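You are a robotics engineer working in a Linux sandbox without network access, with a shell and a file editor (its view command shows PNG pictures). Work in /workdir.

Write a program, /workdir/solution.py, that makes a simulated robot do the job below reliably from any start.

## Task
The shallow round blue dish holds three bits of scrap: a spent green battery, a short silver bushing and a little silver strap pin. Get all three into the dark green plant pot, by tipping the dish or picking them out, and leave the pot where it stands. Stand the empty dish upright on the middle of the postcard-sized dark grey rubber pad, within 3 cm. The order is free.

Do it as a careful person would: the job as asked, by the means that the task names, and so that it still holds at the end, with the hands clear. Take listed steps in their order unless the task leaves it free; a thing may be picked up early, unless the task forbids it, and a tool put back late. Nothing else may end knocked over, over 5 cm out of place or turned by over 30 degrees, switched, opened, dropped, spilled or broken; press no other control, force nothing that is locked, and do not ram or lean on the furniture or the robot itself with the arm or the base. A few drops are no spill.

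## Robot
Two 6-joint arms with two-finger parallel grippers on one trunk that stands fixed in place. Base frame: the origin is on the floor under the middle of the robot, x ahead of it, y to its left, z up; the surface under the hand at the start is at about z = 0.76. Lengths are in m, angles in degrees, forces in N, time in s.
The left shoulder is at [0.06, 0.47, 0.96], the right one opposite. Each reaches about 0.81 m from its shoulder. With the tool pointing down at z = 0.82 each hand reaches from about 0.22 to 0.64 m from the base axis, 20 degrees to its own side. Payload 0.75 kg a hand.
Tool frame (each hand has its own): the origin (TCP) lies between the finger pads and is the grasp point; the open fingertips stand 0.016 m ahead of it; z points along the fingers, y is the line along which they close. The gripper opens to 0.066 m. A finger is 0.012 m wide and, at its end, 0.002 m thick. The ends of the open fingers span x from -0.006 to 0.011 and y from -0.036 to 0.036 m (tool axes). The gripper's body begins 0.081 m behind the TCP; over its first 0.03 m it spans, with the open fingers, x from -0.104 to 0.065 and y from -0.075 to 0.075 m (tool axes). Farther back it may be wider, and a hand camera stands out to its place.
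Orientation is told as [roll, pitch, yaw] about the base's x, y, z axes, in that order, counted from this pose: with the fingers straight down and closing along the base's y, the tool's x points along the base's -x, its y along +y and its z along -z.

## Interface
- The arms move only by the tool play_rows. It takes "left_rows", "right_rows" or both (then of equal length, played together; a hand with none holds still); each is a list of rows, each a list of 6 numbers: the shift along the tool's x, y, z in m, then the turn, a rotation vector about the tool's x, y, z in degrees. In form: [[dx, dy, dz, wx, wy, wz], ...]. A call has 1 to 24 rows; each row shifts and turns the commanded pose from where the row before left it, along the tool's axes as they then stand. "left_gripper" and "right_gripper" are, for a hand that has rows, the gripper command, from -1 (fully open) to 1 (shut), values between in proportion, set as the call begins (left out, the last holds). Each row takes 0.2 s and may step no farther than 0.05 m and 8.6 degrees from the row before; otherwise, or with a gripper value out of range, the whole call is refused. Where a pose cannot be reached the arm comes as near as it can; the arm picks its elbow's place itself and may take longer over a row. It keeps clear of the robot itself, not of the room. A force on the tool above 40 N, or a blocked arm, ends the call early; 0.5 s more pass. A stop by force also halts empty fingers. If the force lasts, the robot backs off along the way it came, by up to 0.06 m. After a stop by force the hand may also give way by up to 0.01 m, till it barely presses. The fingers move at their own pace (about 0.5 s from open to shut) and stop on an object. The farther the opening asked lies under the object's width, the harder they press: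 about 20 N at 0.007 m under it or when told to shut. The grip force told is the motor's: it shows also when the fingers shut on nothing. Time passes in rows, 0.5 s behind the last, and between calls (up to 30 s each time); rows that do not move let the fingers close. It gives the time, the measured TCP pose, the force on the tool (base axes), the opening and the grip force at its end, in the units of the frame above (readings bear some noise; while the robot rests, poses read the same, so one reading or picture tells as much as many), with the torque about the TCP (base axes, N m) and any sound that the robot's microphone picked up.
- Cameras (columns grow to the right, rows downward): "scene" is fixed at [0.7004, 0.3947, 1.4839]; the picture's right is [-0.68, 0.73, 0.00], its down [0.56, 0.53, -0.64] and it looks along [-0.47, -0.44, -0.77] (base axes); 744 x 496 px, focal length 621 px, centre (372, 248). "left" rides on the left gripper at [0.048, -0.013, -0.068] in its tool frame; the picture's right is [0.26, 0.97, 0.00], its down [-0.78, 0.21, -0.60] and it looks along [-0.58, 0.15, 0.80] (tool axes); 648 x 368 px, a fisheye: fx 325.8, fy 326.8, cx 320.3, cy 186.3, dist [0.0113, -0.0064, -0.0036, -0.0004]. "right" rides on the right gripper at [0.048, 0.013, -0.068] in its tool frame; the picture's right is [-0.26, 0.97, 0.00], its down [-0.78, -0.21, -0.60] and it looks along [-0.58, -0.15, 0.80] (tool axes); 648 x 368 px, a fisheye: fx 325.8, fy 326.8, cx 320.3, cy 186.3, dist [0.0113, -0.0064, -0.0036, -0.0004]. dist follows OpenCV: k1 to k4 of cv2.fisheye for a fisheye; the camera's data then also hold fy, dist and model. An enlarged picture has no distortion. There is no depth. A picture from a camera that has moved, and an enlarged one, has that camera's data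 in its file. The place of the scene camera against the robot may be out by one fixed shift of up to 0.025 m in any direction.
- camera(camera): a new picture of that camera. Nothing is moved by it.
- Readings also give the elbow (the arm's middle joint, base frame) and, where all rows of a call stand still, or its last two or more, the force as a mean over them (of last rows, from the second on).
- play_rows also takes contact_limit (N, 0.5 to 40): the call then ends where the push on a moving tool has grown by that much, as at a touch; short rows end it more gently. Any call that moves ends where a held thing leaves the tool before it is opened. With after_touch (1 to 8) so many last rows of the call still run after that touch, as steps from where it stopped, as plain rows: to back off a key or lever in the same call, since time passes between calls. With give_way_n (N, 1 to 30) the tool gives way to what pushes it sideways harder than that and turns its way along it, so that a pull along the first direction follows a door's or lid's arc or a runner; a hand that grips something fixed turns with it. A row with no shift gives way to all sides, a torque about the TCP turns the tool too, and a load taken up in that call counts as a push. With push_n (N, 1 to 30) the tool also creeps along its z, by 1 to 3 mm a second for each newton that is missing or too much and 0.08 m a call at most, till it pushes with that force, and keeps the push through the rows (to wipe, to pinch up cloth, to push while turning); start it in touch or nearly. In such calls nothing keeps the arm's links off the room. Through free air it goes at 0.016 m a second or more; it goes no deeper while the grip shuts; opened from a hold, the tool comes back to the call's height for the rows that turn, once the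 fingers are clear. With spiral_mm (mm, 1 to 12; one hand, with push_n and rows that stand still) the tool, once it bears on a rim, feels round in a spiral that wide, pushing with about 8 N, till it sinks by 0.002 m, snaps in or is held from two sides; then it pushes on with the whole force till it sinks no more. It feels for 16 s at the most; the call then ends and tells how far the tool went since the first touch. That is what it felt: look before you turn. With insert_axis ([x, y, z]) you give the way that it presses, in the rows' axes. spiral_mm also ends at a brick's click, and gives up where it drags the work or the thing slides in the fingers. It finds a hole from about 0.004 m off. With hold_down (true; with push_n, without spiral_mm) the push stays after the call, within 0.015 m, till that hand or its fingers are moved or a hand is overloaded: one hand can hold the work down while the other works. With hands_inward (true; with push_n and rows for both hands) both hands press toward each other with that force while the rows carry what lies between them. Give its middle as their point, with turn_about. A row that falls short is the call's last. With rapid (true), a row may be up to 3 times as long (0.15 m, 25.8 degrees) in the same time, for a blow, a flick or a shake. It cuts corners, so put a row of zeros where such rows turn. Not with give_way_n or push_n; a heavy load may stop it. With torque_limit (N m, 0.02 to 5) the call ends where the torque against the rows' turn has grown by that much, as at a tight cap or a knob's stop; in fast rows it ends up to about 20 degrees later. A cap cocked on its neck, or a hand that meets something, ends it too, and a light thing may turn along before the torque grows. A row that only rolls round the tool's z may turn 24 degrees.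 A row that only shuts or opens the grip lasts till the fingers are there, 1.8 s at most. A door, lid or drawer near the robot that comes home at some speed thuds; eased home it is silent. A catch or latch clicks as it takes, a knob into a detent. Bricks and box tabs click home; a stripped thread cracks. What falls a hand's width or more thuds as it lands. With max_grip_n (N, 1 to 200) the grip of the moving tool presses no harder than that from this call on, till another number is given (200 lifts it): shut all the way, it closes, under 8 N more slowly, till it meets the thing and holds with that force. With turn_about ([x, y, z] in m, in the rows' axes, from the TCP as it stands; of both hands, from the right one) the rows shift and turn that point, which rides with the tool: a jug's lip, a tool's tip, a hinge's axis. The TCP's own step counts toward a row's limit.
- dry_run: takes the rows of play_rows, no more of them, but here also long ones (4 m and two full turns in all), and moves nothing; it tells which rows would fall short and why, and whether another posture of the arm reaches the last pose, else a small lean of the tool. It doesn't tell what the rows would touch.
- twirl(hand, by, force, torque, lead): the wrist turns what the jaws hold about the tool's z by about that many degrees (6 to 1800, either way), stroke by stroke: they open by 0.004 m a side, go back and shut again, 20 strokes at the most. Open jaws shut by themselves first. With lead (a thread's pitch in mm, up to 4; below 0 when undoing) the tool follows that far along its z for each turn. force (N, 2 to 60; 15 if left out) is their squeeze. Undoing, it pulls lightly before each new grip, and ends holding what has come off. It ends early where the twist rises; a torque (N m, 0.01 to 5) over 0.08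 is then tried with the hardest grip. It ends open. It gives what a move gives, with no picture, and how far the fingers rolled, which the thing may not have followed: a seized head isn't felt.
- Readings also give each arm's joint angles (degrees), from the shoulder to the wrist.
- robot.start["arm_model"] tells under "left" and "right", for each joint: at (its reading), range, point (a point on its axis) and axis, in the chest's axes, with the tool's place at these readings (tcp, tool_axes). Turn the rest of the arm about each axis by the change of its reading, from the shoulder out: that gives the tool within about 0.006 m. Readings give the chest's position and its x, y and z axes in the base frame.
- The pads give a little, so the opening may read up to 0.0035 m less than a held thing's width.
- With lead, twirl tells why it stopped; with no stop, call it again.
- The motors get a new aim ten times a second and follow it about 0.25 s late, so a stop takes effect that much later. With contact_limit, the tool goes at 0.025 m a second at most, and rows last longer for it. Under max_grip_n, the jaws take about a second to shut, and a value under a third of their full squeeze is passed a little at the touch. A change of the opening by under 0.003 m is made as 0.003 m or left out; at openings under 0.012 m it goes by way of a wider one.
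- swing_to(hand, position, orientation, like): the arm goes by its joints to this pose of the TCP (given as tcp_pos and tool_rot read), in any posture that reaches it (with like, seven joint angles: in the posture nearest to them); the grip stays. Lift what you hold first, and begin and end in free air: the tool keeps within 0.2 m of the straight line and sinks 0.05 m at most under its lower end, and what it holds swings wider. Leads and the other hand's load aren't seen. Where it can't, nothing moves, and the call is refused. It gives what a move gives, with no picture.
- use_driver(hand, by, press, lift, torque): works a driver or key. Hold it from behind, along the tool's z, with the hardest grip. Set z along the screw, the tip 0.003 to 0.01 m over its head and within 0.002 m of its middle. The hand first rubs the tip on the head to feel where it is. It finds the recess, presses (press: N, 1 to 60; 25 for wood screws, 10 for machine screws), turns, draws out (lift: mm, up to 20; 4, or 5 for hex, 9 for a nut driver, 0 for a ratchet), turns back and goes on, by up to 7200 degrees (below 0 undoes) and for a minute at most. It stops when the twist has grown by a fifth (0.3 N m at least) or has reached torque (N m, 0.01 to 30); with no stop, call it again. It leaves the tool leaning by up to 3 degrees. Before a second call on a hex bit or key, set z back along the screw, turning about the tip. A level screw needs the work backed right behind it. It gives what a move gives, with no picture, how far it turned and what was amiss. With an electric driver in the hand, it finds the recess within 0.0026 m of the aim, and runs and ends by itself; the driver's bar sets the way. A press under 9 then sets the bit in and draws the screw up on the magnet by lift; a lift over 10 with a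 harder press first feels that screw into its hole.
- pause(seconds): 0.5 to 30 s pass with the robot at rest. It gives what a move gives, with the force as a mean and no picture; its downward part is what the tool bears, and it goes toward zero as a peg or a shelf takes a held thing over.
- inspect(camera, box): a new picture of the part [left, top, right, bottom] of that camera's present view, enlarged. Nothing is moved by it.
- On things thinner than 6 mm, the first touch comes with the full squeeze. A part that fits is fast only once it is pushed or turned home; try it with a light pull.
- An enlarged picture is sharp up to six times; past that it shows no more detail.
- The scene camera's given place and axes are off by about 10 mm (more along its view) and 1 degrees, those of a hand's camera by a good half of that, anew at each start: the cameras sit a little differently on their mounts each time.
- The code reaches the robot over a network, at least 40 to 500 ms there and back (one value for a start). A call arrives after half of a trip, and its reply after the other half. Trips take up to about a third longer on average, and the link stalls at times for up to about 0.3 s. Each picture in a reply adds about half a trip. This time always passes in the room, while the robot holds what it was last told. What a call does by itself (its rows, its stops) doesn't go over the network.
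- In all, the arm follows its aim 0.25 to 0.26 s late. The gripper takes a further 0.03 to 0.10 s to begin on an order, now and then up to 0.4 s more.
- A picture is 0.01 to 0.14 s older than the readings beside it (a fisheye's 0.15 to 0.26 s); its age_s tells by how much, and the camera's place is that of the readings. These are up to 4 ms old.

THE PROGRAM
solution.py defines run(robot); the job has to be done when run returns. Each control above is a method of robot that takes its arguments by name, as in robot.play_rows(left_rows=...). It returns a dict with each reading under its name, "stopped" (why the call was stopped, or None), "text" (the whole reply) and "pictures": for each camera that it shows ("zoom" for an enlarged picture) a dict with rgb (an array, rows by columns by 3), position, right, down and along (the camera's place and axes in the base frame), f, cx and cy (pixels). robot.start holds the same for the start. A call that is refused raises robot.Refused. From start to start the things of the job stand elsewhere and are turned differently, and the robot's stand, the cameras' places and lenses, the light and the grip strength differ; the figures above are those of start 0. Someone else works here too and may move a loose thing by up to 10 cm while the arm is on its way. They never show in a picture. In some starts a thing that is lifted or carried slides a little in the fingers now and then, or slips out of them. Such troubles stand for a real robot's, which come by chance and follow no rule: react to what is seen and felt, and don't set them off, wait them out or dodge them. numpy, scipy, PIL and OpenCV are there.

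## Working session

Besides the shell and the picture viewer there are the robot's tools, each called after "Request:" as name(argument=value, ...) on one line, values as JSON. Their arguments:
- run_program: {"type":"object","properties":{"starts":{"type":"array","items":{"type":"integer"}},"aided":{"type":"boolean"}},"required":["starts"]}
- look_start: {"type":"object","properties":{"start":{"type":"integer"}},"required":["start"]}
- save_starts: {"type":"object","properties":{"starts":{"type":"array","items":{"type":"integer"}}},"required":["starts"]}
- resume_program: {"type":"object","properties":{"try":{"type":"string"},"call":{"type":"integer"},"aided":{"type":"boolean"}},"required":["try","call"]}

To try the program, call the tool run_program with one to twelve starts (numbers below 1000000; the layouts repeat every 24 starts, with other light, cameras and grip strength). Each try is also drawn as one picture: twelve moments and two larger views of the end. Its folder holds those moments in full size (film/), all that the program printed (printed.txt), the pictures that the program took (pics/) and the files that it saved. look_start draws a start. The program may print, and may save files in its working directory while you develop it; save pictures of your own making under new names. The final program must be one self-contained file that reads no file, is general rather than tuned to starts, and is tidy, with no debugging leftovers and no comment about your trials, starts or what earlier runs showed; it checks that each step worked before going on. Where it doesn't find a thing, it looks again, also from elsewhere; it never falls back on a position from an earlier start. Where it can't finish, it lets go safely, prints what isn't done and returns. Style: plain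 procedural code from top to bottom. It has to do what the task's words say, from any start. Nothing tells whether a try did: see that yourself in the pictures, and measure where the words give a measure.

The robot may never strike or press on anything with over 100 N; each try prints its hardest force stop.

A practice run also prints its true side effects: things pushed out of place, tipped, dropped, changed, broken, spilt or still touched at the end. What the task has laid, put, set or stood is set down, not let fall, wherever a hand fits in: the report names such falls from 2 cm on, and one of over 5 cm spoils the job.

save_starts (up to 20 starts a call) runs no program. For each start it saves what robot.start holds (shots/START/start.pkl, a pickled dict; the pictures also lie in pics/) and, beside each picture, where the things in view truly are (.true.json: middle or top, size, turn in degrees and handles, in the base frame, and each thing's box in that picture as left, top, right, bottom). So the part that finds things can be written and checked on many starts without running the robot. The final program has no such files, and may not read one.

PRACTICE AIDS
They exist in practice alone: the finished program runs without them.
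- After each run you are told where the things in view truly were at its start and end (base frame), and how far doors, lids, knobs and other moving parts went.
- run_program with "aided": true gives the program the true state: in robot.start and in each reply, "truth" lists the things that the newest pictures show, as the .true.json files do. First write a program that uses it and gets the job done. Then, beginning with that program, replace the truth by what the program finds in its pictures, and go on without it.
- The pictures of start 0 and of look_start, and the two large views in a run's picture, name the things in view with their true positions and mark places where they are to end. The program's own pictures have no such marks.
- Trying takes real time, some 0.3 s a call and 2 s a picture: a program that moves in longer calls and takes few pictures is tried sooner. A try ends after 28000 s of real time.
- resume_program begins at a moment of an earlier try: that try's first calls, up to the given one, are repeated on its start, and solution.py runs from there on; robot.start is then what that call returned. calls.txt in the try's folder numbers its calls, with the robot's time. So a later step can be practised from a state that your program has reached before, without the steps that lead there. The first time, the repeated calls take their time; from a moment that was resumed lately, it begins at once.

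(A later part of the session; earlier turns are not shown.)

```bash
cd /workdir && cat dev/hook.py dev/h_drop.py dev/s.sh; ls runs | tail -20; cat runs/014_start32/trace.txt | cut -c1-200 | head -250
```

```text
# ================= development hooks
import pickle as _pk, builtins as _b
np.set_printoptions(suppress=True, precision=4, linewidth=220)
_MV = []
_LOG, _T = [], {"truth": None, "time": 0}
def _tr(*a):
    with open("trace.txt", "a") as f: _b.print("%6.1f" % _T["time"], *a, file=f)
def _true(n):
    for t in _T["truth"] or []:
        if t["name"] == n: return t
class _R:
    def __init__(s, r): s.r, s.start, s.Refused = r, r.start, r.Refused
    def __getattr__(s, n):
        def call(**k):
            r = getattr(s.r, n)(**k)
            if "time" in r: _T["time"] = r["time"]; _T["last"] = r
            if r.get("truth") and r.get("pictures"): _T["truth"] = r["truth"]
            if r.get("stopped"): _tr("STOP", r["stopped"])
            if n == "camera": _T["raw"] = r
            return r
        return call
def _keep(tag, pic, **k):
    _LOG.append(dict(tag=tag, time=_T["time"], truth=_T["truth"], pic={a: b for a, b in pic.items() if a not in ("smooth", "warmth", "usable")}, usable=pic["usable"] > 0.5, **k))
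_follow = follow
def follow(arm, poses, touching=False):
    q0 = joints_for(arm["hand"], arm["pose"])[0]; c0 = joints_for(arm["hand"], arm["command"])[0]
    ok = _follow(arm, poses, touching)
    _MV.append(dict(q0=q0, c0=c0, path=np.array([joints_for(arm["hand"], p)[0] for p in poses]), c=joints_for(arm["hand"], arm["command"])[0], q=joints_for(arm["hand"], arm["pose"])[0], rising=arm["rising"].copy(), touching=touching, ok=ok, hand=arm["hand"], reach=apart(poses[-1][0], SHOULDER[arm["hand"]]) + 0.02, F=_T["last"][arm["hand"] + "_force"], time=_T["time"]))
    q, st = joints_for(arm["hand"], arm["pose"])
    _tr("  go", arm["hand"][0], poses[-1][0].round(3), "err", ((arm["pose"][0] - poses[-1][0]) * 1000).round(1), "deg", Rotation.from_matrix(arm["pose"][1] @ poses[-1][1].T).as_rotvec(degrees=True).round(1), "q", q.round(0), "st %.3f" % st, "F", _T["last"][arm["hand"] + "_force"], "w", arm["opening"], "" if ok else "STOPPED")
    return ok
_set_opening = set_opening
def set_opening(arm, o):
    p0, was = arm["pose"][0], arm["opening"]
    _set_opening(arm, o); _tr("  grip", round(o, 4), "->", arm["opening"], "drift", ((arm["pose"][0] - p0) * 1000).round(1))
    if 0.012 < was < 0.015 and o > was and p0[2] > 0.82 and TRUE_BITS and False:
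        _keep("released", prepared(arm["robot"].camera(camera="scene")["pictures"]["scene"]))
_fo = fit_outline
def fit_outline(*a):
    r = _fo(*a); _T["fit"] = (round(float(r[1]), 2), round(float(r[2]), 2)); return r
_find_round = find_round
def find_round(pic, name, near=None):
    _T["fit"] = None
    p, lean = _find_round(pic, name, near)
    t = _true("pick dish" if name == "dish" else "plant pot")
    _keep(("hand " if "tip" in pic else "scene ") + name, pic, place=p, lean=lean, near=near) if "tip" in pic or name == "dish" else None
    _tr("see#%d" % (len(_LOG) - 1), "hand" if "tip" in pic else "scene", name, p, "lean", Rotation.from_matrix(lean).as_rotvec(degrees=True).round(1)[:2], _T["fit"], "vs true", None if t is None or p is None else ((p - [*t["centre"][:2], t["foot_top_z"][1]]) * 1000).round(0))
    return p, lean
_fit_mount = fit_mount
def fit_mount(pic, o):
    m = _fit_mount(pic, o); _tr("mount", (m[1] * 1000).round(1), _T["fit"]); return m
def _true_bits(dish):
    d = _true("pick dish"); out = []
    for n in ("aa battery", "tuner bushing", "strap pin"):
        t = _true(n)
        if t and d and apart(t["centre"], np.array(d["centre"])) < 0.045 and t["centre"][2] < 0.8:
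            half = about_z(t["yaw"]) @ [0.018, 0, 0] if n == "aa battery" else np.zeros(3)
            out.append({"place": np.append((dish + np.array(t["centre"]) - d["centre"])[:2], dish[2] - DISH_DEPTH), "half": half, "name": n})
    return out
_find_bits = find_bits
_glitter = glitter
def glitter(rgb, inside):
    r = _glitter(rgb, inside); _T.setdefault("gl", []).append(round(float(r[1].max()), 2)); return r
def find_bits(pic, spot, radius, least):
    _T["gl"] = []
    bits = _find_bits(pic, spot, radius, least)
    dish = spot + DISH_DEPTH * UP
    tb = _true_bits(dish) if radius == 0.039 else []
    if radius != 0.039: return bits
    _keep("bits", pic, place=dish, radius=radius, bits=bits)
    _tr("bits#%d" % (len(_LOG) - 1), spot, radius, _T["gl"], [(((b["place"] - dish)[:2] * 1000).round(1), (b["half"][:2] * 1000).round(0)) for b in bits], "true", [((b["place"] - dish)[:2] * 1000).round(0) for b in tb])
    return bits
_strays = find_strays
def find_strays(pic, things, zone, z):
    r = _strays(pic, things, zone, z); _keep("stray", pic, things=things, zone=zone, z=z, found=r)
    _tr("strays#%d" % (len(_LOG) - 1), [(b["place"].round(3), (b["half"][:2] * 1000).round(0)) for b in r], "true", [t["centre"] for t in _T["truth"] or [] if t["name"] in ("aa battery", "tuner bushing", "strap pin") and apart(t["centre"], things["pot"]) > 0.03]); return r
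def _wrap(name, show=lambda r: r):
    f = globals()[name]
    def g(*a, **k):
        r = f(*a, **k); _tr(name, "->", show(r)); return r
    globals()[name] = g
for _n in ("pick_from_dish", "pick_from_bench", "put_back", "feel_down", "bring_dish_in", "fetch_stray", "dish_on_pad", "drop_in_pot", "carry_dish", "home_in", "find_pad", "park"): _wrap(_n)
_pp = plan_pick
def plan_pick(hand, bit, others, pot, dish=None):
    r = _pp(hand, bit, others, pot, dish)
    if others or dish is not None: _tr("plan_pick", round(float(r[0]), 2), r[1][:, 1].round(2), r[1][:, 2].round(2))
    return r
_wrap("plan_release", lambda r: (round(float(r[0]), 2), r[1], round(float(np.degrees(np.arccos(-r[2][2, 2]))))))
_wrap("plan_carry", lambda r: round(float(r[0]), 2))
_wrap("handiest", lambda r: (round(float(r[0]), 2), r[1]["hand"]))
_run = run
def run(robot):
    try: _run(_R(robot))
    finally:
        _pk.dump(_LOG, open("log.pkl", "wb")); _pk.dump(_MV, open("moves.pkl", "wb")); _tr("end")

_travel = travel
_D = {"n": 0}
def travel(arm, pose, height=TRAVEL_Z):
    if holding(arm) and arm["opening"] > 0.005 and pose[0][2] > 0.88 and apart(pose[0], arm["pose"][0]) > 0.04 and arm["pose"][0][2] < 0.8:
        rng = np.random.default_rng(int(arm["robot"].start["pictures"]["scene"]["rgb"].sum()) + 1)
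        which, part = rng.integers(0, 3), rng.uniform(0.3, 0.75)
        _D["n"] += 1
        if _D["n"] - 1 == which:
            tip = arm["pose"][0]
            tip = np.append((tip + part * (pose[0] - tip))[:2], TRAVEL_Z)
            _travel(arm, (tip, steps_between(arm["pose"], pose, [part])[0][1]))
            _tr("DROP", arm["opening"], arm["pose"][0])
            set_opening(arm, 0.03); set_opening(arm, 0.0)
            return False
    return _travel(arm, pose, height)
#!/bin/bash
# short summary of traces
for d in "$@"; do echo "== $d"; grep -E "STOP stop|None|False|grip 0.0 |bits#|changed|handiest|put_back|bring_dish|fetch_stray|pick_from_bench" $d/trace.txt | grep -vE "vs true None$|park|carry_dish|dish_on_pad|feel_down|handiest.*[( ][012]\.[0-9]+, 'left" | sed -E 's/ +/ /g; s/stopped in row//; s/; the commanded.*//; s/ drift.*//; s/grip 0.0 -> /w/; s/bits#([0-9]+) \[[^]]*\] 0.0[0-9]+ (\[[^]]*\]).*/b\1\2/' | cut -c1-90 | tr '\n' '|'; echo; done
012_start12
012_start14
012_start15
012_start16
012_start18
012_start19
012_start20
012_start21
013_start24
013_start25
013_start26
013_start27
013_start29
013_start32
014_start24
014_start26
014_start28
014_start30
014_start32
014_start33
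   0.0 mount [ 5.4 -0.4 -0.6] (1.0, 0.67)
   1.0 mount [ 6.6 10.4 -6.3] (1.0, 0.8)
   6.7   go l [0.31 0.47 1.03] err [-3.5 -1.2 -5.7] deg [-0.2  1.2  0. ] q [ -0.  -9. 103.  -0.  87.  -0.] st 0.378 F [8.8, -1.5, 0.8] w 0.0659 
   6.7 park -> None
  10.8   go r [ 0.31 -0.47  1.03] err [-1.9 -0.8 -4.2] deg [ 0.1  0.9 -0.1] q [ -0.  -8. 103.   0.  87.  -0.] st 0.379 F [12.0, 1.5, 4.8] w 0.0659 
  10.8 park -> None
  10.8 see#0 scene dish [0.4456 0.0299 0.7835] lean [-0.  0.] (1.0, 1.0) vs true [-4. -0. -1.]
  10.8 see#0 scene pot [ 0.4354 -0.1349  0.845 ] lean [ 0. -0.] (1.0, 0.84) vs true [-5.  0.  0.]
  10.8 find_pad -> [ 0.3013 -0.111   0.762 ]
  10.8 plan_release -> (1.18, 0.01, 50)
  10.8 plan_release -> (0.53, 0.01, 25)
  10.8 park -> None
  10.8 handiest -> (1.4, 'left')
  14.8   grip 0.066 -> 0.0659 drift [-0.7  0.1  0. ]
  22.5   go l [0.446 0.03  0.895] err [-0.5  0.6 -6.3] deg [ 0.4  0.3 -0.1] q [ -41.   51.   52.  -23.   65. -115.] st 0.545 F [1.6, -1.3, 4.2] w 0.0659 
  22.5 mount [ 5.3 -0.4 -0.5] (1.0, 1.0)
  22.5 see#1 hand dish [0.4479 0.0258 0.7872] lean [-0.4  0.1] (1.0, 1.0) vs true [-2. -4.  3.]
  22.5 see#2 scene dish [0.4456 0.0299 0.7835] lean [-0.  0.] (1.0, 0.92) vs true [-4. -0. -1.]
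  22.5 see#2 scene pot [ 0.4354 -0.135   0.845 ] lean [ 0. -0.] (1.0, 0.87) vs true [-5.  0.  0.]
  22.5 bits#3 [0.4479 0.0258 0.7704] 0.039 [0.45, 0.41] [(array([12.9,  0.9]), array([-1., 18.])), (array([-17. ,  15.1]), array([-0.,  0.])), (array([-16.8, -17.7]), array([-0., -0.]))] true [array([
  22.5 plan_pick 0.4 [-1.   -0.03  0.  ] [ 0.01 -0.21 -0.98]
  22.5 plan_pick 1.59 [0.64 0.77 0.  ] [ 0.08 -0.07 -0.99]
  22.5 plan_pick 2.96 [-0.73  0.68 -0.09] [-0.01 -0.14 -0.99]
  26.0   grip 0.025 -> 0.0251 drift [-0.2  0.4 -1. ]
  29.9   go l [0.461 0.027 0.814] err [-1.7  0.6 -5.3] deg [ 0.5  0.1 -0. ] q [ -45.   63.   42.   -9.   67. -134.] st 0.565 F [-3.0, 3.5, 5.0] w 0.0251 
  31.1   go l [0.461 0.027 0.814] err [-0.4 -1.   0.3] deg [ 0.2  0.2 -0. ] q [ -45.   63.   41.   -9.   68. -134.] st 0.567 F [-1.8, 0.7, -7.4] w 0.0251 
  31.1 see#4 hand dish [0.4488 0.029  0.7859] lean [-2.2  0.9] (0.74, 1.0) vs true [-1. -1.  2.]
  33.2   go l [0.462 0.03  0.797] err [-0.3 -0.4 -2.2] deg [-0.   0.1 -0.2] q [ -44.   64.   43.   -9.   64. -133.] st 0.563 F [0.3, -0.6, 4.4] w 0.0251 
  33.2 see#5 hand dish [0.4495 0.0288 0.7859] lean [-2.5  0.8] (0.73, 1.0) vs true [-1. -1.  2.]
  33.2 home_in -> [0.4495 0.0288 0.7859]
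  35.4   go l [0.462 0.03  0.773] err [ 0.6  2.  -1.3] deg [-0.2  0.2  0.2] q [ -44.   66.   45.  -10.   61. -132.] st 0.561 F [-5.9, 4.7, 6.6] w 0.0252 
  36.9   grip 0.0 -> 0.013 drift [ 0.   0.  -0.1]
  36.9 pick_from_dish -> True
  36.9 plan_release -> (1.01, 0.01, 50)
  40.6   go l [0.456 0.038 0.915] err [ 3.2  2.8 -0.2] deg [ 0.1 -0.1  0.3] q [ -44.   55.   37.   -8.   80. -135.] st 0.575 F [-2.2, 1.6, -7.1] w 0.013 
  44.7   go l [ 0.411 -0.073  0.909] err [-1.6  0.4 -0.4] deg [ 0.   0.2 -0.2] q [ -53.   44.   72.  -39.   19. -133.] st 0.490 F [2.3, -1.4, 4.6] w 0.013 
  44.7 see#6 hand pot [ 0.4472 -0.1277  0.8507] lean [-2.4  1.7] (0.61, 0.96) vs true [7. 7. 6.]
  47.0   go l [ 0.429 -0.081  0.893] err [-1.2  1.5 -1.8] deg [0.2 0.4 0.2] q [ -52.   49.   67.  -39.   19. -132.] st 0.505 F [-12.4, 12.8, 2.7] w 0.013 
  47.0 see#7 hand pot [ 0.4482 -0.1288  0.8508] lean [-2.4  2.2] (0.75, 0.98) vs true [8. 6. 6.]
  47.0 home_in -> [ 0.4482 -0.1288  0.8508]
  49.2   go l [ 0.448 -0.129  0.893] err [ 0.6  1.7 -3.2] deg [0.5 0.2 0.2] q [ -54.   60.   47.  -25.   27. -148.] st 0.555 F [-13.9, 19.8, 1.6] w 0.013 
  51.1   go l [ 0.448 -0.129  0.861] err [ 0.1 -0.2  0.9] deg [0.1 0.  0.2] q [ -54.   62.   48.  -29.   23. -144.] st 0.553 F [2.2, -3.2, 5.8] w 0.013 
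  51.1 see#8 hand pot [ 0.4441 -0.1308  0.8514] lean [-1.7  1.8] (0.5, 1.0) vs true [4. 4. 6.]
  53.0   grip 0.027 -> 0.027 drift [ 0.6 -0.  -0.9]
  53.0 drop_in_pot -> True
  53.0 plan_release -> (1.0, 0.01, 50)
  53.0 plan_release -> (0.54, 0.01, 25)
  53.0 park -> None
  53.0 handiest -> (1.23, 'left')
  55.8   grip 0.066 -> 0.0659 drift [-1.7 -0.5 -1.7]
  58.0   go l [ 0.447 -0.13   0.915] err [-1.3 -0.7  5.2] deg [-0.4 -0.4 -0.5] q [ -54.   57.   46.  -24.   29. -149.] st 0.557 F [1.8, -2.1, -8.0] w 0.0659 
  61.7   go l [0.448 0.026 0.895] err [ 0.8 -0.9 -1.1] deg [-0.3 -0.   0. ] q [ -45.   45.   62.  -13.   50. -150.] st 0.519 F [1.5, -2.2, 5.4] w 0.0659 
  61.7 see#9 hand dish [0.4525 0.0261 0.7857] lean [-0.3  0.1] (1.0, 1.0) vs true [-3. -4.  2.]
  61.7 see#10 scene dish [0.4511 0.0297 0.7835] lean [-0.  0.] (1.0, 0.98) vs true [-4. -0. -1.]
  61.7 see#10 scene pot [ 0.4363 -0.1361  0.845 ] lean [ 0. -0.] (1.0, 0.38) vs true [-5. -0.  0.]
  61.7 bits#11 [0.4525 0.0261 0.7689] 0.039 [0.51, 0.47, 0.03] [(array([-16.2,  15.8]), array([-0.,  0.])), (array([-16.7, -17.3]), array([-0., -0.]))] true [array([-16., -16.]), array([-15.,  16.])]
  61.7 plan_pick 1.8 [0.64 0.77 0.  ] [ 0.08 -0.07 -0.99]
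  61.7 plan_pick 3.25 [-0.77  0.63 -0.09] [-0.07 -0.21 -0.97]
  65.1   grip 0.025 -> 0.0252 drift [-0.3  0.3 -2.1]
  74.7   go l [0.436 0.042 0.813] err [ 0.1 -1.  -1.9] deg [-0.1 -0.1 -0.1] q [-49.  60.  48.   1.  67.  -9.] st 0.555 F [2.4, -3.8, 5.5] w 0.0252 
  76.0   go l [0.436 0.042 0.813] err [-1.5  0.8 -1.9] deg [ 0.2  0.2 -0.1] q [-49.  59.  48.   1.  67.  -9.] st 0.554 F [12.2, -14.8, -5.2] w 0.0252 
  76.0 see#12 hand dish [0.4544 0.0296 0.7845] lean [-2.4  1.8] (0.71, 1.0) vs true [-1. -0.  0.]
  78.0   go l [0.438 0.045 0.796] err [ 1.1  0.5 -0.1] deg [-0.1 -0.2 -0.1] q [-48.  60.  49.   1.  64.  -9.] st 0.551 F [1.7, -2.9, 5.9] w 0.0252 
  78.0 see#13 hand dish [0.455  0.0295 0.7841] lean [-2.6  1.8] (0.68, 1.0) vs true [-0. -0.  0.]
  78.0 home_in -> [0.455  0.0295 0.7841]
  80.6   go l [0.439 0.045 0.771] err [ 0.7 -0.1 -1. ] deg [-0. -0. -0.] q [-49.  63.  49.   1.  62.  -9.] st 0.551 F [-4.0, 2.6, 5.3] w 0.0251 
  82.1   grip 0.0 -> 0.0105 drift [ 0.3  0.4 -0.3]
  82.1 pick_from_dish -> True
  82.1 plan_release -> (1.19, 0.01, 50)
  85.9   go l [0.439 0.046 0.915] err [ 0.7  1.3 -0.8] deg [0.2 0.1 0.1] q [-48.  55.  37.   1.  83.  -8.] st 0.575 F [0.3, -0.7, -7.3] w 0.0104 
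  94.8   go l [ 0.411 -0.073  0.907] err [-0.2 -1.4  0.7] deg [-0.1  0.  -0. ] q [ -53.   45.   71.  -39.   18. -133.] st 0.492 F [-1.0, 2.5, 4.4] w 0.0104 
  94.8 see#14 hand pot [ 0.4484 -0.1291  0.8509] lean [-2.3  1.7] (0.61, 0.96) vs true [7. 7. 6.]
  97.0   go l [ 0.43  -0.083  0.893] err [-0.5 -0.1  0.3] deg [-0.2  0.  -0.1] q [ -52.   49.   66.  -40.   20. -131.] st 0.507 F [-11.8, 12.1, 3.2] w 0.0104 
  97.0 see#15 hand pot [ 0.4493 -0.1301  0.8508] lean [-2.5  2.2] (0.74, 0.99) vs true [8. 6. 6.]
  97.0 home_in -> [ 0.4493 -0.1301  0.8508]
  99.3   go l [ 0.449 -0.13   0.893] err [0.5 2.1 0.9] deg [ 0.3 -0.2 -0.1] q [ -54.   60.   47.  -25.   27. -148.] st 0.556 F [-13.4, 19.5, 1.8] w 0.0104 
 101.2   go l [ 0.449 -0.13   0.861] err [-0.6 -1.4  0.4] deg [-0.2  0.1  0.1] q [ -54.   63.   48.  -29.   23. -144.] st 0.554 F [3.1, -2.9, 4.7] w 0.0104 
 101.2 see#16 hand pot [ 0.4454 -0.1325  0.8515] lean [-1.5  1.9] (0.5, 1.0) vs true [4. 4. 7.]
 103.0   grip 0.0244 -> 0.0244 drift [-0.3  0.5 -2.5]
 103.0 drop_in_pot -> True
 103.0 plan_release -> (0.98, 0.01, 50)
 103.0 plan_release -> (0.54, 0.01, 25)
 103.0 park -> None
 103.0 handiest -> (1.21, 'left')
 106.7   grip 0.066 -> 0.0659 drift [-0.3  0.2 -1.3]
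 108.9   go l [ 0.448 -0.131  0.915] err [-0.7 -0.5  2.9] deg [-0.  -0.2  0.1] q [ -54.   58.   45.  -22.   30. -151.] st 0.561 F [0.2, 0.4, -9.0] w 0.0659 
 112.6   go l [0.452 0.026 0.895] err [ 1.3 -0.5 -2.1] deg [-0.2  0.   0.2] q [ -45.   46.   61.  -13.   51. -150.] st 0.522 F [-6.5, 4.9, 1.0] w 0.0659 
 112.6 see#17 hand dish [0.454  0.0279 0.7857] lean [-0.4  0.4] (1.0, 1.0) vs true [-2. -3.  2.]
 112.6 see#18 scene dish [0.452  0.0314 0.7835] lean [-0. -0.] (1.0, 0.98) vs true [-4.  0. -1.]
 112.6 see#18 scene pot [ 0.4372 -0.1357  0.845 ] lean [ 0. -0.] (1.0, 0.84) vs true [-5.  0.  0.]
 112.6 bits#19 [0.454  0.0279 0.7689] 0.039 [0.49, 0.03] [(array([-16.6, -17.1]), array([-0., -0.]))] true [array([-17., -15.])]
 112.6 plan_pick 3.01 [-0.77  0.63 -0.09] [-0.07 -0.21 -0.97]
 115.2   grip 0.025 -> 0.0252 drift [-0.4 -0.1 -0.5]
 120.3   go l [0.437 0.011 0.813] err [-0.   0.2  0.7] deg [ 0.  -0.1 -0.1] q [-46.  65.  39. -12.  71. -93.] st 0.572 F [3.3, -3.0, 5.0] w 0.0252 
 121.6   go l [0.437 0.011 0.813] err [ 0.1 -0.7  0.2] deg [-0.2 -0.1 -0.1] q [-46.  65.  38. -12.  71. -93.] st 0.572 F [-17.9, 18.8, 1.9] w 0.0252 
 121.6 see#20 hand dish [0.455  0.0314 0.7861] lean [-2.3  1.6] (0.62, 1.0) vs true [-1.  0.  2.]
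 123.6   go l [0.438 0.014 0.797] err [0.6 0.4 0.3] deg [-0.3 -0.2 -0.1] q [-46.  65.  41. -12.  68. -92.] st 0.568 F [3.2, -3.7, 5.6] w 0.0252 
 123.6 see#21 hand dish [0.4552 0.0314 0.7859] lean [-2.4  1.4] (0.62, 1.0) vs true [-1.  0.  2.]
 123.6 home_in -> [0.4552 0.0314 0.7859]
 126.3   go l [0.439 0.014 0.773] err [2.4 0.6 0.2] deg [-0.1 -0.   0.4] q [-46.  68.  41. -13.  66. -92.] st 0.568 F [3.9, -4.6, 5.6] w 0.0251 
 127.8   grip 0.0 -> 0.0088 drift [-0.1  0.  -0.2]
 127.8 pick_from_dish -> True
 127.8 plan_release -> (1.05, 0.01, 50)
 131.6   go l [0.429 0.027 0.915] err [ 2.3  1.6 -0.5] deg [0.3 0.1 0.3] q [-46.  56.  36. -11.  82. -96.] st 0.576 F [-0.1, 0.8, -8.6] w 0.0088 
 134.5   go l [ 0.424 -0.038  0.915] err [0.7 0.6 2.1] deg [-0.2  0.1  0.1] q [ -47.   47.   58.  -28.   47. -120.] st 0.530 F [16.4, -16.6, -1.3] w 0.0088 
 134.5 DROP 0.0088 [ 0.4245 -0.0372  0.9171]
 136.0   grip 0.03 -> 0.0298 drift [-0.6 -0.3  0.2]
 137.5   grip 0.0 -> 0.0 drift [-0.5 -0.5  0.3]
 137.5 drop_in_pot -> False
 139.0   grip 0.025 -> 0.0251 drift [0.  0.2 0.2]
 140.3   go l [ 0.423 -0.038  0.918] err [-0.8 -0.6  0.8] deg [0. 0. 0.] q [ -48.   47.   58.  -27.   47. -120.] st 0.530 F [13.3, -13.3, -3.7] w 0.0251 
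 140.3 plan_release -> (1.0, 0.01, 50)
 140.3 plan_release -> (0.53, 0.01, 25)
 140.3 park -> None
 140.3 handiest -> (1.24, 'left')
 143.7   grip 0.066 -> 0.0657 drift [-0.6 -0.1  0.9]
 145.7   go l [0.454 0.028 0.895] err [-1.8  0.6 -2. ] deg [ 0.4  0.1 -0.5] q [ -42.   49.   54.  -21.   61. -125.] st 0.539 F [-16.0, 13.7, -0.7] w 0.0657 
 145.7 see#22 hand dish [0.4568 0.0258 0.787 ] lean [-0.3  0.2] (1.0, 1.0) vs true [-2. -4.  3.]
 145.7 see#23 scene dish [0.4548 0.0296 0.7835] lean [-0.  0.] (1.0, 0.95) vs true [-4. -0. -1.]
 145.7 see#23 scene pot [ 0.437  -0.1355  0.845 ] lean [ 0. -0.] (1.0, 0.82) vs true [-5.  0.  0.]
 145.7 bits#24 [0.4568 0.0258 0.7702] 0.039 [0.18] [] true []
 148.3   go l [0.452 0.028 0.915] err [ 0.6  1.1 -0.5] deg [0. 0. 0.] q [ -42.   48.   52.  -20.   64. -126.] st 0.545 F [-0.6, -1.0, -7.3] w 0.0657 
 155.7   go l [0.31 0.47 1.03] err [-0.  -1.1 -2.5] deg [0.1 0.1 0.3] q [ -0.  -9. 102.   0.  86.  -1.] st 0.380 F [2.3, -1.5, -7.8] w 0.0657 
 155.7 park -> None
 155.7 park -> None
 155.7 see#25 scene dish [0.4549 0.0296 0.7835] lean [-0.  0.] (1.0, 1.0) vs true [-4. -0. -1.]
 155.7 see#25 scene pot [ 0.437  -0.1356  0.845 ] lean [ 0. -0.] (1.0, 0.82) vs true [-5.  0.  0.]
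 155.7 see#26 scene dish [0.4549 0.0296 0.7835] lean [-0.  0.] (1.0, 1.0) vs true [-4. -0. -1.]
 155.7 see#26 scene pot [ 0.4371 -0.1357  0.845 ] lean [ 0. -0.] (1.0, 0.82) vs true [-5.  0.  0.]
 155.7 strays#27 [] true [[0.425, -0.096, 0.768]]
 155.7 park -> None
 155.7 handiest -> (0.35, 'right')
 158.3   grip 0.066 -> 0.0659 drift [-3.2 -0.8  1.6]
 168.0   go r [ 0.418 -0.05   0.895] err [-1.7 -1.  -6.1] deg [-0.3  0.3 -0.1] q [  59.   47.   60.  -25.   67. -102.] st 0.526 F [3.0, 4.3, 6.6] w 0.0659 
 168.0 mount [-1.8 -2.4  5.9] (1.0, 0.72)
 168.0 see#28 hand dish [0.4526 0.0324 0.7794] lean [-1.  -0.3] (0.85, 1.0) vs true [-6.  2. -5.]
 168.0 see#29 hand pot [ 0.4452 -0.1331  0.8436] lean [-1.7 -0.8] (0.59, 0.99) vs true [ 3.  3. -1.]
 168.0 strays#30 [(array([ 0.426, -0.097,  0.763]), array([-0., -0.]))] true [[0.425, -0.096, 0.768]]
 168.0 plan_release -> (1.2, 0.01, 50)
 168.0 plan_release -> (0.4, 0.01, 25)
 168.0 park -> None
 168.0 handiest -> (11.73, 'right')
 171.7   grip 0.066 -> 0.0659 drift [-0.5 -0.1 -1.7]
 173.0   go r [ 0.414 -0.058  0.895] err [-1.1  0.8 -4.9] deg [-0.3  0.2  0.1] q [  59.   45.   62.  -26.   66. -101.] st 0.519 F [11.4, 20.7, -1.3] w 0.0659 
 173.0 mount [-1.7 -2.2  5.6] (1.0, 0.67)
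 173.0 see#31 hand dish [0.4523 0.0325 0.7788] lean [-0.9 -0.3] (0.84, 1.0) vs true [-7.  2. -5.]
 173.0 see#32 hand pot [ 0.4453 -0.1339  0.8458] lean [-0.5 -0.3] (0.58, 1.0) vs true [3. 2. 1.]
 173.0 strays#33 [(array([ 0.425, -0.096,  0.763]), array([-0., -0.]))] true [[0.425, -0.096, 0.768]]
 173.0 plan_pick 9.1 [-0.87 -0.5   0.  ] [ 0.25 -0.43 -0.87]
 175.6   grip 0.025 -> 0.0252 drift [ 0.2 -0.5  0.1]
 180.1   go r [ 0.425 -0.096  0.808] err [-0.8  0.3 -1.7] deg [-0.1  0.3  0.2] q [ 57.  65.  43. -26.  87. -59.] st 0.564 F [2.5, 7.5, 3.9] w 0.0252 
 181.4   go r [ 0.425 -0.096  0.808] err [-0.6 -1.3 -1.9] deg [-0.3  0.4 -0.1] q [ 56.  66.  43. -26.  87. -58.] st 0.564 F [10.1, 15.6, -5.7] w 0.0252 
 181.4 see#34 hand dish None lean [0. 0.] (0.04, 1.0) vs true None
 181.4 see#35 hand pot None lean [0. 0.] (0.49, 0.14) vs true None
 181.4 strays#36 [] true [[0.475, -0.182, 0.771], [0.425, -0.096, 0.768]]
 181.4 home_in -> None
 181.4 pick_from_bench -> False
 183.1   grip 0.025 -> 0.0252 drift [ 0.7 -0.1  0.1]
 184.8   go r [ 0.425 -0.097  0.845] err [ 0.3 -2.7 -2.7] deg [-0.3  0.2 -0. ] q [ 56.  62.  42. -27.  90. -60.] st 0.565 F [-1.9, -4.4, -7.8] w 0.0252 
 184.8 park -> None
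 184.8 handiest -> (0.27, 'right')
 186.7   grip 0.066 -> 0.0659 drift [1.4 0.5 3.5]
 189.0   go r [ 0.425 -0.103  0.915] err [ 0.  -0.6 -2.8] deg [-0.3 -0.  -0. ] q [ 56.  58.  37. -27.  99. -65.] st 0.575 F [-1.5, -4.0, -8.9] w 0.0659 
 192.7   go r [ 0.472 -0.058  0.895] err [0.6 0.9 1.6] deg [ 0.1 -0.1  0.3] q [  54.   54.   46.  -24.   72. -106.] st 0.558 F [3.1, 5.5, 6.2] w 0.0659 
 192.7 mount [ 3.2 -0.6 -8.1] (1.0, 0.67)
 192.7 see#37 hand dish [0.4526 0.0298 0.7798] lean [-1.4 -0.2] (0.72, 1.0) vs true [-6. -0. -4.]
 192.7 see#38 hand pot [ 0.4885 -0.1815  0.8461] lean [-0.3 -0.5] (0.59, 0.96) vs true [7. 0. 1.]
 192.7 strays#39 [(array([0.523, 0.485, 0.763]), array([ 3., 18.]))] true [[0.475, -0.182, 0.771], [0.425, -0.096, 0.768]]
 192.7 plan_release -> (1.2, 0.01, 50)
 192.7 plan_release -> (0.42, 0.01, 25)
 196.4   go r [ 0.473 -0.057  0.915] err [ 0.4  1.5 -0.6] deg [ 0.2  0.3 -0.2] q [  54.   54.   43.  -24.   75. -107.] st 0.564 F [-2.4, -2.8, -9.0] w 0.0659 
 205.2   go r [ 0.31 -0.47  1.03] err [-1.3 -0.5 -0.7] deg [-0.1 -0.   0.2] q [ -0.  -9. 102.  -0.  87.  -0.] st 0.380 F [12.0, 1.2, 5.4] w 0.0659 
 205.2 park -> None
 205.2 handiest -> (1.24, 'left')
 206.6   grip 0.066 -> 0.0657 drift [0.4 1.1 5.2]
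 214.4   go l [0.523 0.485 0.895] err [2.4 0.4 2.2] deg [ 0.1 -0.2  0.1] q [ 13.  31.  85. -28.  58. -95.] st 0.445 F [2.4, 0.0, 6.6] w 0.0657 
 214.4 see#40 hand dish None lean [0. 0.] (0.0, 0.0) vs true None
 214.4 see#41 hand pot None lean [0. 0.] (0.0, 0.0) vs true None
 214.4 strays#42 [(array([0.551, 0.537, 0.763]), array([-11.,  14.])), (array([0.536, 0.456, 0.763]), array([0., 0.]))] true [[0.475, -0.182, 0.771]]
 214.4 plan_pick 0.05 [-0.5  -0.87  0.  ] [ 0.09 -0.05 -0.99]
 217.2   grip 0.025 -> 0.0256 drift [-0.3 -0.  -0.8]
 222.4   go l [0.536 0.456 0.808] err [ 1.8 -2.3 -0.1] deg [-0.2 -0.3  0.1] q [  -0.   42.   82.   -4.   51. -148.] st 0.458 F [2.4, 0.2, 5.4] w 0.0256 
 223.6   go l [0.536 0.456 0.808] err [-2.7 -1.3 -3.2] deg [-0.2  1.   0.1] q [  -0.   42.   82.   -4.   52. -148.] st 0.459 F [-15.1, -0.8, 1.8] w 0.0256 
 223.6 see#43 hand dish None lean [0. 0.] (0.0, 0.0) vs true None
 223.6 see#44 hand pot None lean [0. 0.] (0.0, 0.0) vs true None
 223.6 strays#45 [(array([0.563, 0.511, 0.763]), array([-8., 16.])), (array([0.534, 0.457, 0.763]), array([0., 0.]))] true [[0.475, -0.182, 0.771]]
 223.6 home_in -> [0.5335 0.4574 0.7635]
 226.5   go l [0.534 0.457 0.778] err [2.1 0.8 1.6] deg [-0.  -0.2 -0.2] q [   0.   45.   83.   -4.   47. -147.] st 0.454 F [2.3, -1.0, 4.6] w 0.0256 
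 227.6   go l [0.536 0.458 0.777] err [-0.3  0.3 -1. ] deg [ 0.1 -0.1  0. ] q [   0.   45.   83.   -4.   46. -147.] st 0.453 F [3.0, -0.5, 4.0] w 0.0256 
 228.7   go l [0.536 0.458 0.774] err [-0.9  0.  -0.5] deg [ 0.1 -0.1  0. ] q [   0.   45.   83.   -4.   46. -147.] st 0.453 F [-4.7, -1.0, 3.9] w 0.0256 
 229.8   go l [0.536 0.458 0.771] err [ 0.8 -0.5  1. ] deg [-0.3 -0.3 -0.1] q [   0.   46.   83.   -5.   46. -146.] st 0.453 F [-14.1, -0.4, 3.9] w 0.0256 
 230.8   go l [0.536 0.458 0.768] err [1.2 0.2 1.8] deg [-0.2 -0.5 -0.1] q [   0.   46.   83.   -5.   45. -146.] st 0.453 F [-8.5, -0.4, 4.2] w 0.0256 
 231.9   go l [0.536 0.458 0.765] err [1.  0.3 1.4] deg [-0.2 -0.3 -0.1] q [   0.   46.   83.   -5.   45. -146.] st 0.453 F [-12.8, -0.9, 5.3] w 0.0256 
 233.0   go l [0.536 0.458 0.762] err [2.5 0.1 2.2] deg [-0.1 -0.6 -0.1] q [   0.   47.   83.   -5.   44. -146.] st 0.453 F [-5.0, -0.8, 5.1] w 0.0256 
 234.1   go l [0.536 0.458 0.759] err [2.1 0.6 2.7] deg [-0.1 -0.5 -0.1] q [   0.   47.   83.   -5.   44. -146.] st 0.453 F [-8.9, -0.3, 8.2] w 0.0258 
 235.2   go l [0.536 0.458 0.756] err [2.3 0.8 5.5] deg [-0.1 -0.5 -0.2] q [   0.   47.   83.   -5.   44. -146.] st 0.454 F [-15.7, -1.2, 12.7] w 0.026 
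 236.3   go l [0.536 0.458 0.753] err [2.6 0.9 8.3] deg [-0.  -0.7 -0.4] q [   0.   47.   83.   -5.   44. -146.] st 0.453 F [-2.5, 1.7, 16.6] w 0.026 
 236.3 feel_down -> None
 238.2   go l [0.534 0.457 0.791] err [ 1.2  1.  -1.2] deg [ 0.  -0.1  0.1] q [   0.   44.   83.   -4.   48. -148.] st 0.455 F [-0.1, 0.9, -9.0] w 0.0256 
 238.2 see#46 hand dish None lean [0. 0.] (0.0, 0.0) vs true None
 238.2 see#47 hand pot None lean [0. 0.] (0.0, 0.0) vs true None
 238.2 strays#48 [(array([0.563, 0.514, 0.761]), array([-8., 16.])), (array([0.533, 0.458, 0.761]), array([0., 0.]))] true [[0.475, -0.182, 0.771]]
 240.1   go l [0.533 0.458 0.791] err [ 0.1 -0.5 -0.6] deg [ 0.1  0.1 -0.3] q [   0.   43.   83.   -4.   49. -147.] st 0.453 F [16.2, 0.2, -7.4] w 0.0256 
 240.1 see#49 hand dish None lean [0. 0.] (0.0, 0.0) vs true None
 240.1 see#50 hand pot None lean [0. 0.] (0.0, 0.0) vs true None
 240.1 strays#51 [(array([0.563, 0.514, 0.761]), array([-8., 16.])), (array([0.533, 0.458, 0.761]), array([0., 0.]))] true [[0.475, -0.182, 0.771]]
 240.1 home_in -> [0.5325 0.4584 0.7614]
 242.9   go l [0.533 0.458 0.762] err [ 0.7 -1.   2.5] deg [ 0.1 -0.3  0.1] q [  -0.   46.   84.   -4.   45. -147.] st 0.451 F [2.2, 0.2, 5.1] w 0.0256 
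 244.4   grip 0.0 -> 0.0 drift [-0.2 -0.2 -1.5]
 244.4 pick_from_bench -> False
 245.9   grip 0.025 -> 0.0251 drift [-0.3 -0.2 -0.4]
 248.4   go l [0.533 0.457 0.845] err [-0.5 -0.3 -0.1] deg [-0.   0.   0.1] q [  -0.   37.   81.   -4.   56. -149.] st 0.460 F [0.4, -0.3, -9.5] w 0.0251 
 248.4 park -> None
 248.4 handiest -> (0.26, 'left')
 250.1   grip 0.066 -> 0.0659 drift [0.8 0.3 1.9]
 252.3   go l [0.533 0.457 0.915] err [ 0.1 -0.2 -0.2] deg [ 0.   0.2 -0.2] q [  -0.   33.   75.   -3.   68. -149.] st 0.482 F [-0.6, 0.2, -8.8] w 0.0659 
 260.4   go l [ 0.376 -0.033  0.895] err [ 1.9 -0.9  1.9] deg [-0.1 -0.3  0.2] q [ -50.   53.   47.  -23.   67. -116.] st 0.555 F [3.1, -2.7, 5.1] w 0.0659 
 260.4 see#52 hand dish [0.4547 0.0315 0.7814] lean [-0.7  1.1] (0.62, 1.0) vs true [-4.  1. -3.]
 260.4 see#53 hand pot None lean [0. 0.] (0.39, 0.06) vs true None
 260.4 strays#54 [] true [[0.475, -0.182, 0.771], [0.425, -0.096, 0.768]]
 262.5   go l [ 0.378 -0.034  0.915] err [ 0.5 -1.1  1. ] deg [-0.  -0.1  0. ] q [ -50.   52.   45.  -22.   70. -117.] st 0.561 F [1.3, -0.3, -7.3] w 0.0659 
 269.7   go l [0.31 0.47 1.03] err [-1.6 -0.6 -5.2] deg [-0.4  0.5  0. ] q [  0.  -9. 103.  -0.  86.   0.] st 0.378 F [1.5, -0.7, -7.7] w 0.0659 
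 269.7 park -> None
 269.7 handiest -> (0.36, 'right')
 271.1   grip 0.066 -> 0.0659 drift [-2.9 -0.5  0.8]
 281.1   go r [ 0.488 -0.069  0.895] err [-0.5  0.2  0.5] deg [ 0.2 -0.2 -0. ] q [  51.   51.   52.  -23.   65. -115.] st 0.545 F [4.4, 5.4, 5.8] w 0.0659 
 281.1 mount [ 3.5 -0.7 -8.8] (1.0, 0.72)
 281.1 see#55 hand dish [0.4524 0.0291 0.7799] lean [-1.3 -0.2] (0.62, 0.99) vs true [-7. -1. -4.]
 281.1 see#56 hand pot [ 0.4883 -0.1823  0.8466] lean [-0.2 -0.5] (0.86, 0.96) vs true [ 6. -0.  2.]
 281.1 strays#57 [(array([ 0.428, -0.1  ,  0.763]), array([0., 0.])), (array([0.496, 0.409, 0.763]), array([0., 0.]))] true [[0.475, -0.182, 0.771], [0.425, -0.096, 0.768]]
 281.1 plan_release -> (1.2, 0.01, 50)
 281.1 plan_release -> (0.41, 0.01, 25)
 281.1 park -> None
 281.1 handiest -> (23.61, 'right')
 284.8   grip 0.066 -> 0.0659 drift [-0.7 -0.4 -1.5]
 286.7   go r [ 0.417 -0.057  0.895] err [ 0.6 -0.1  0.6] deg [-0.2 -0.1 -0.2] q [  58.   46.   61.  -26.   67. -102.] st 0.522 F [11.7, 18.8, -2.1] w 0.0659 
 286.7 mount [-1.8 -2.4  6. ] (1.0, 0.69)
 286.7 see#58 hand dish [0.4528 0.0329 0.7794] lean [-1.2 -0.1] (0.84, 0.99) vs true [-6.  3. -5.]
 286.7 see#59 hand pot None lean [0. 0.] (0.6, 0.19) vs true None
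 286.7 strays#60 [(array([ 0.377, -0.082,  0.763]), array([0., 0.]))] true [[0.475, -0.182, 0.771], [0.425, -0.096, 0.768]]
 286.7 plan_pick 1.11 [0.77 0.64 0.  ] [ 0.13 -0.16 -0.98]
 289.3   grip 0.025 -> 0.0253 drift [-0.9 -1.1 -0.1]
 302.6   go r [ 0.377 -0.082  0.808] err [ 1.  -0.8  0.5] deg [-0.  -0.1 -0.2] q [ 55.  52.  64. -13.  68. 111.] st 0.514 F [2.7, 4.3, 5.0] w 0.0253 
 303.9   go r [ 0.377 -0.082  0.808] err [ 0.2 -1.4 -2.8] deg [-0.3  0.2 -0.3] q [ 55.  52.  64. -12.  68. 111.] st 0.514 F [-5.5, -8.0, 2.9] w 0.0253 
 303.9 see#61 hand dish [0.4505 0.0336 0.7813] lean [-0.   0.8] (0.33, 1.0) vs true [-8.  4. -3.]
 303.9 see#62 hand pot None lean [0. 0.] (0.28, 0.41) vs true None
 303.9 strays#63 [(array([ 0.416, -0.08 ,  0.763]), array([0., 0.]))] true [[0.475, -0.182, 0.771], [0.425, -0.096, 0.768]]
 303.9 home_in -> None
 303.9 pick_from_bench -> False
 305.7   grip 0.025 -> 0.0253 drift [-0.1  0.  -0.4]
```

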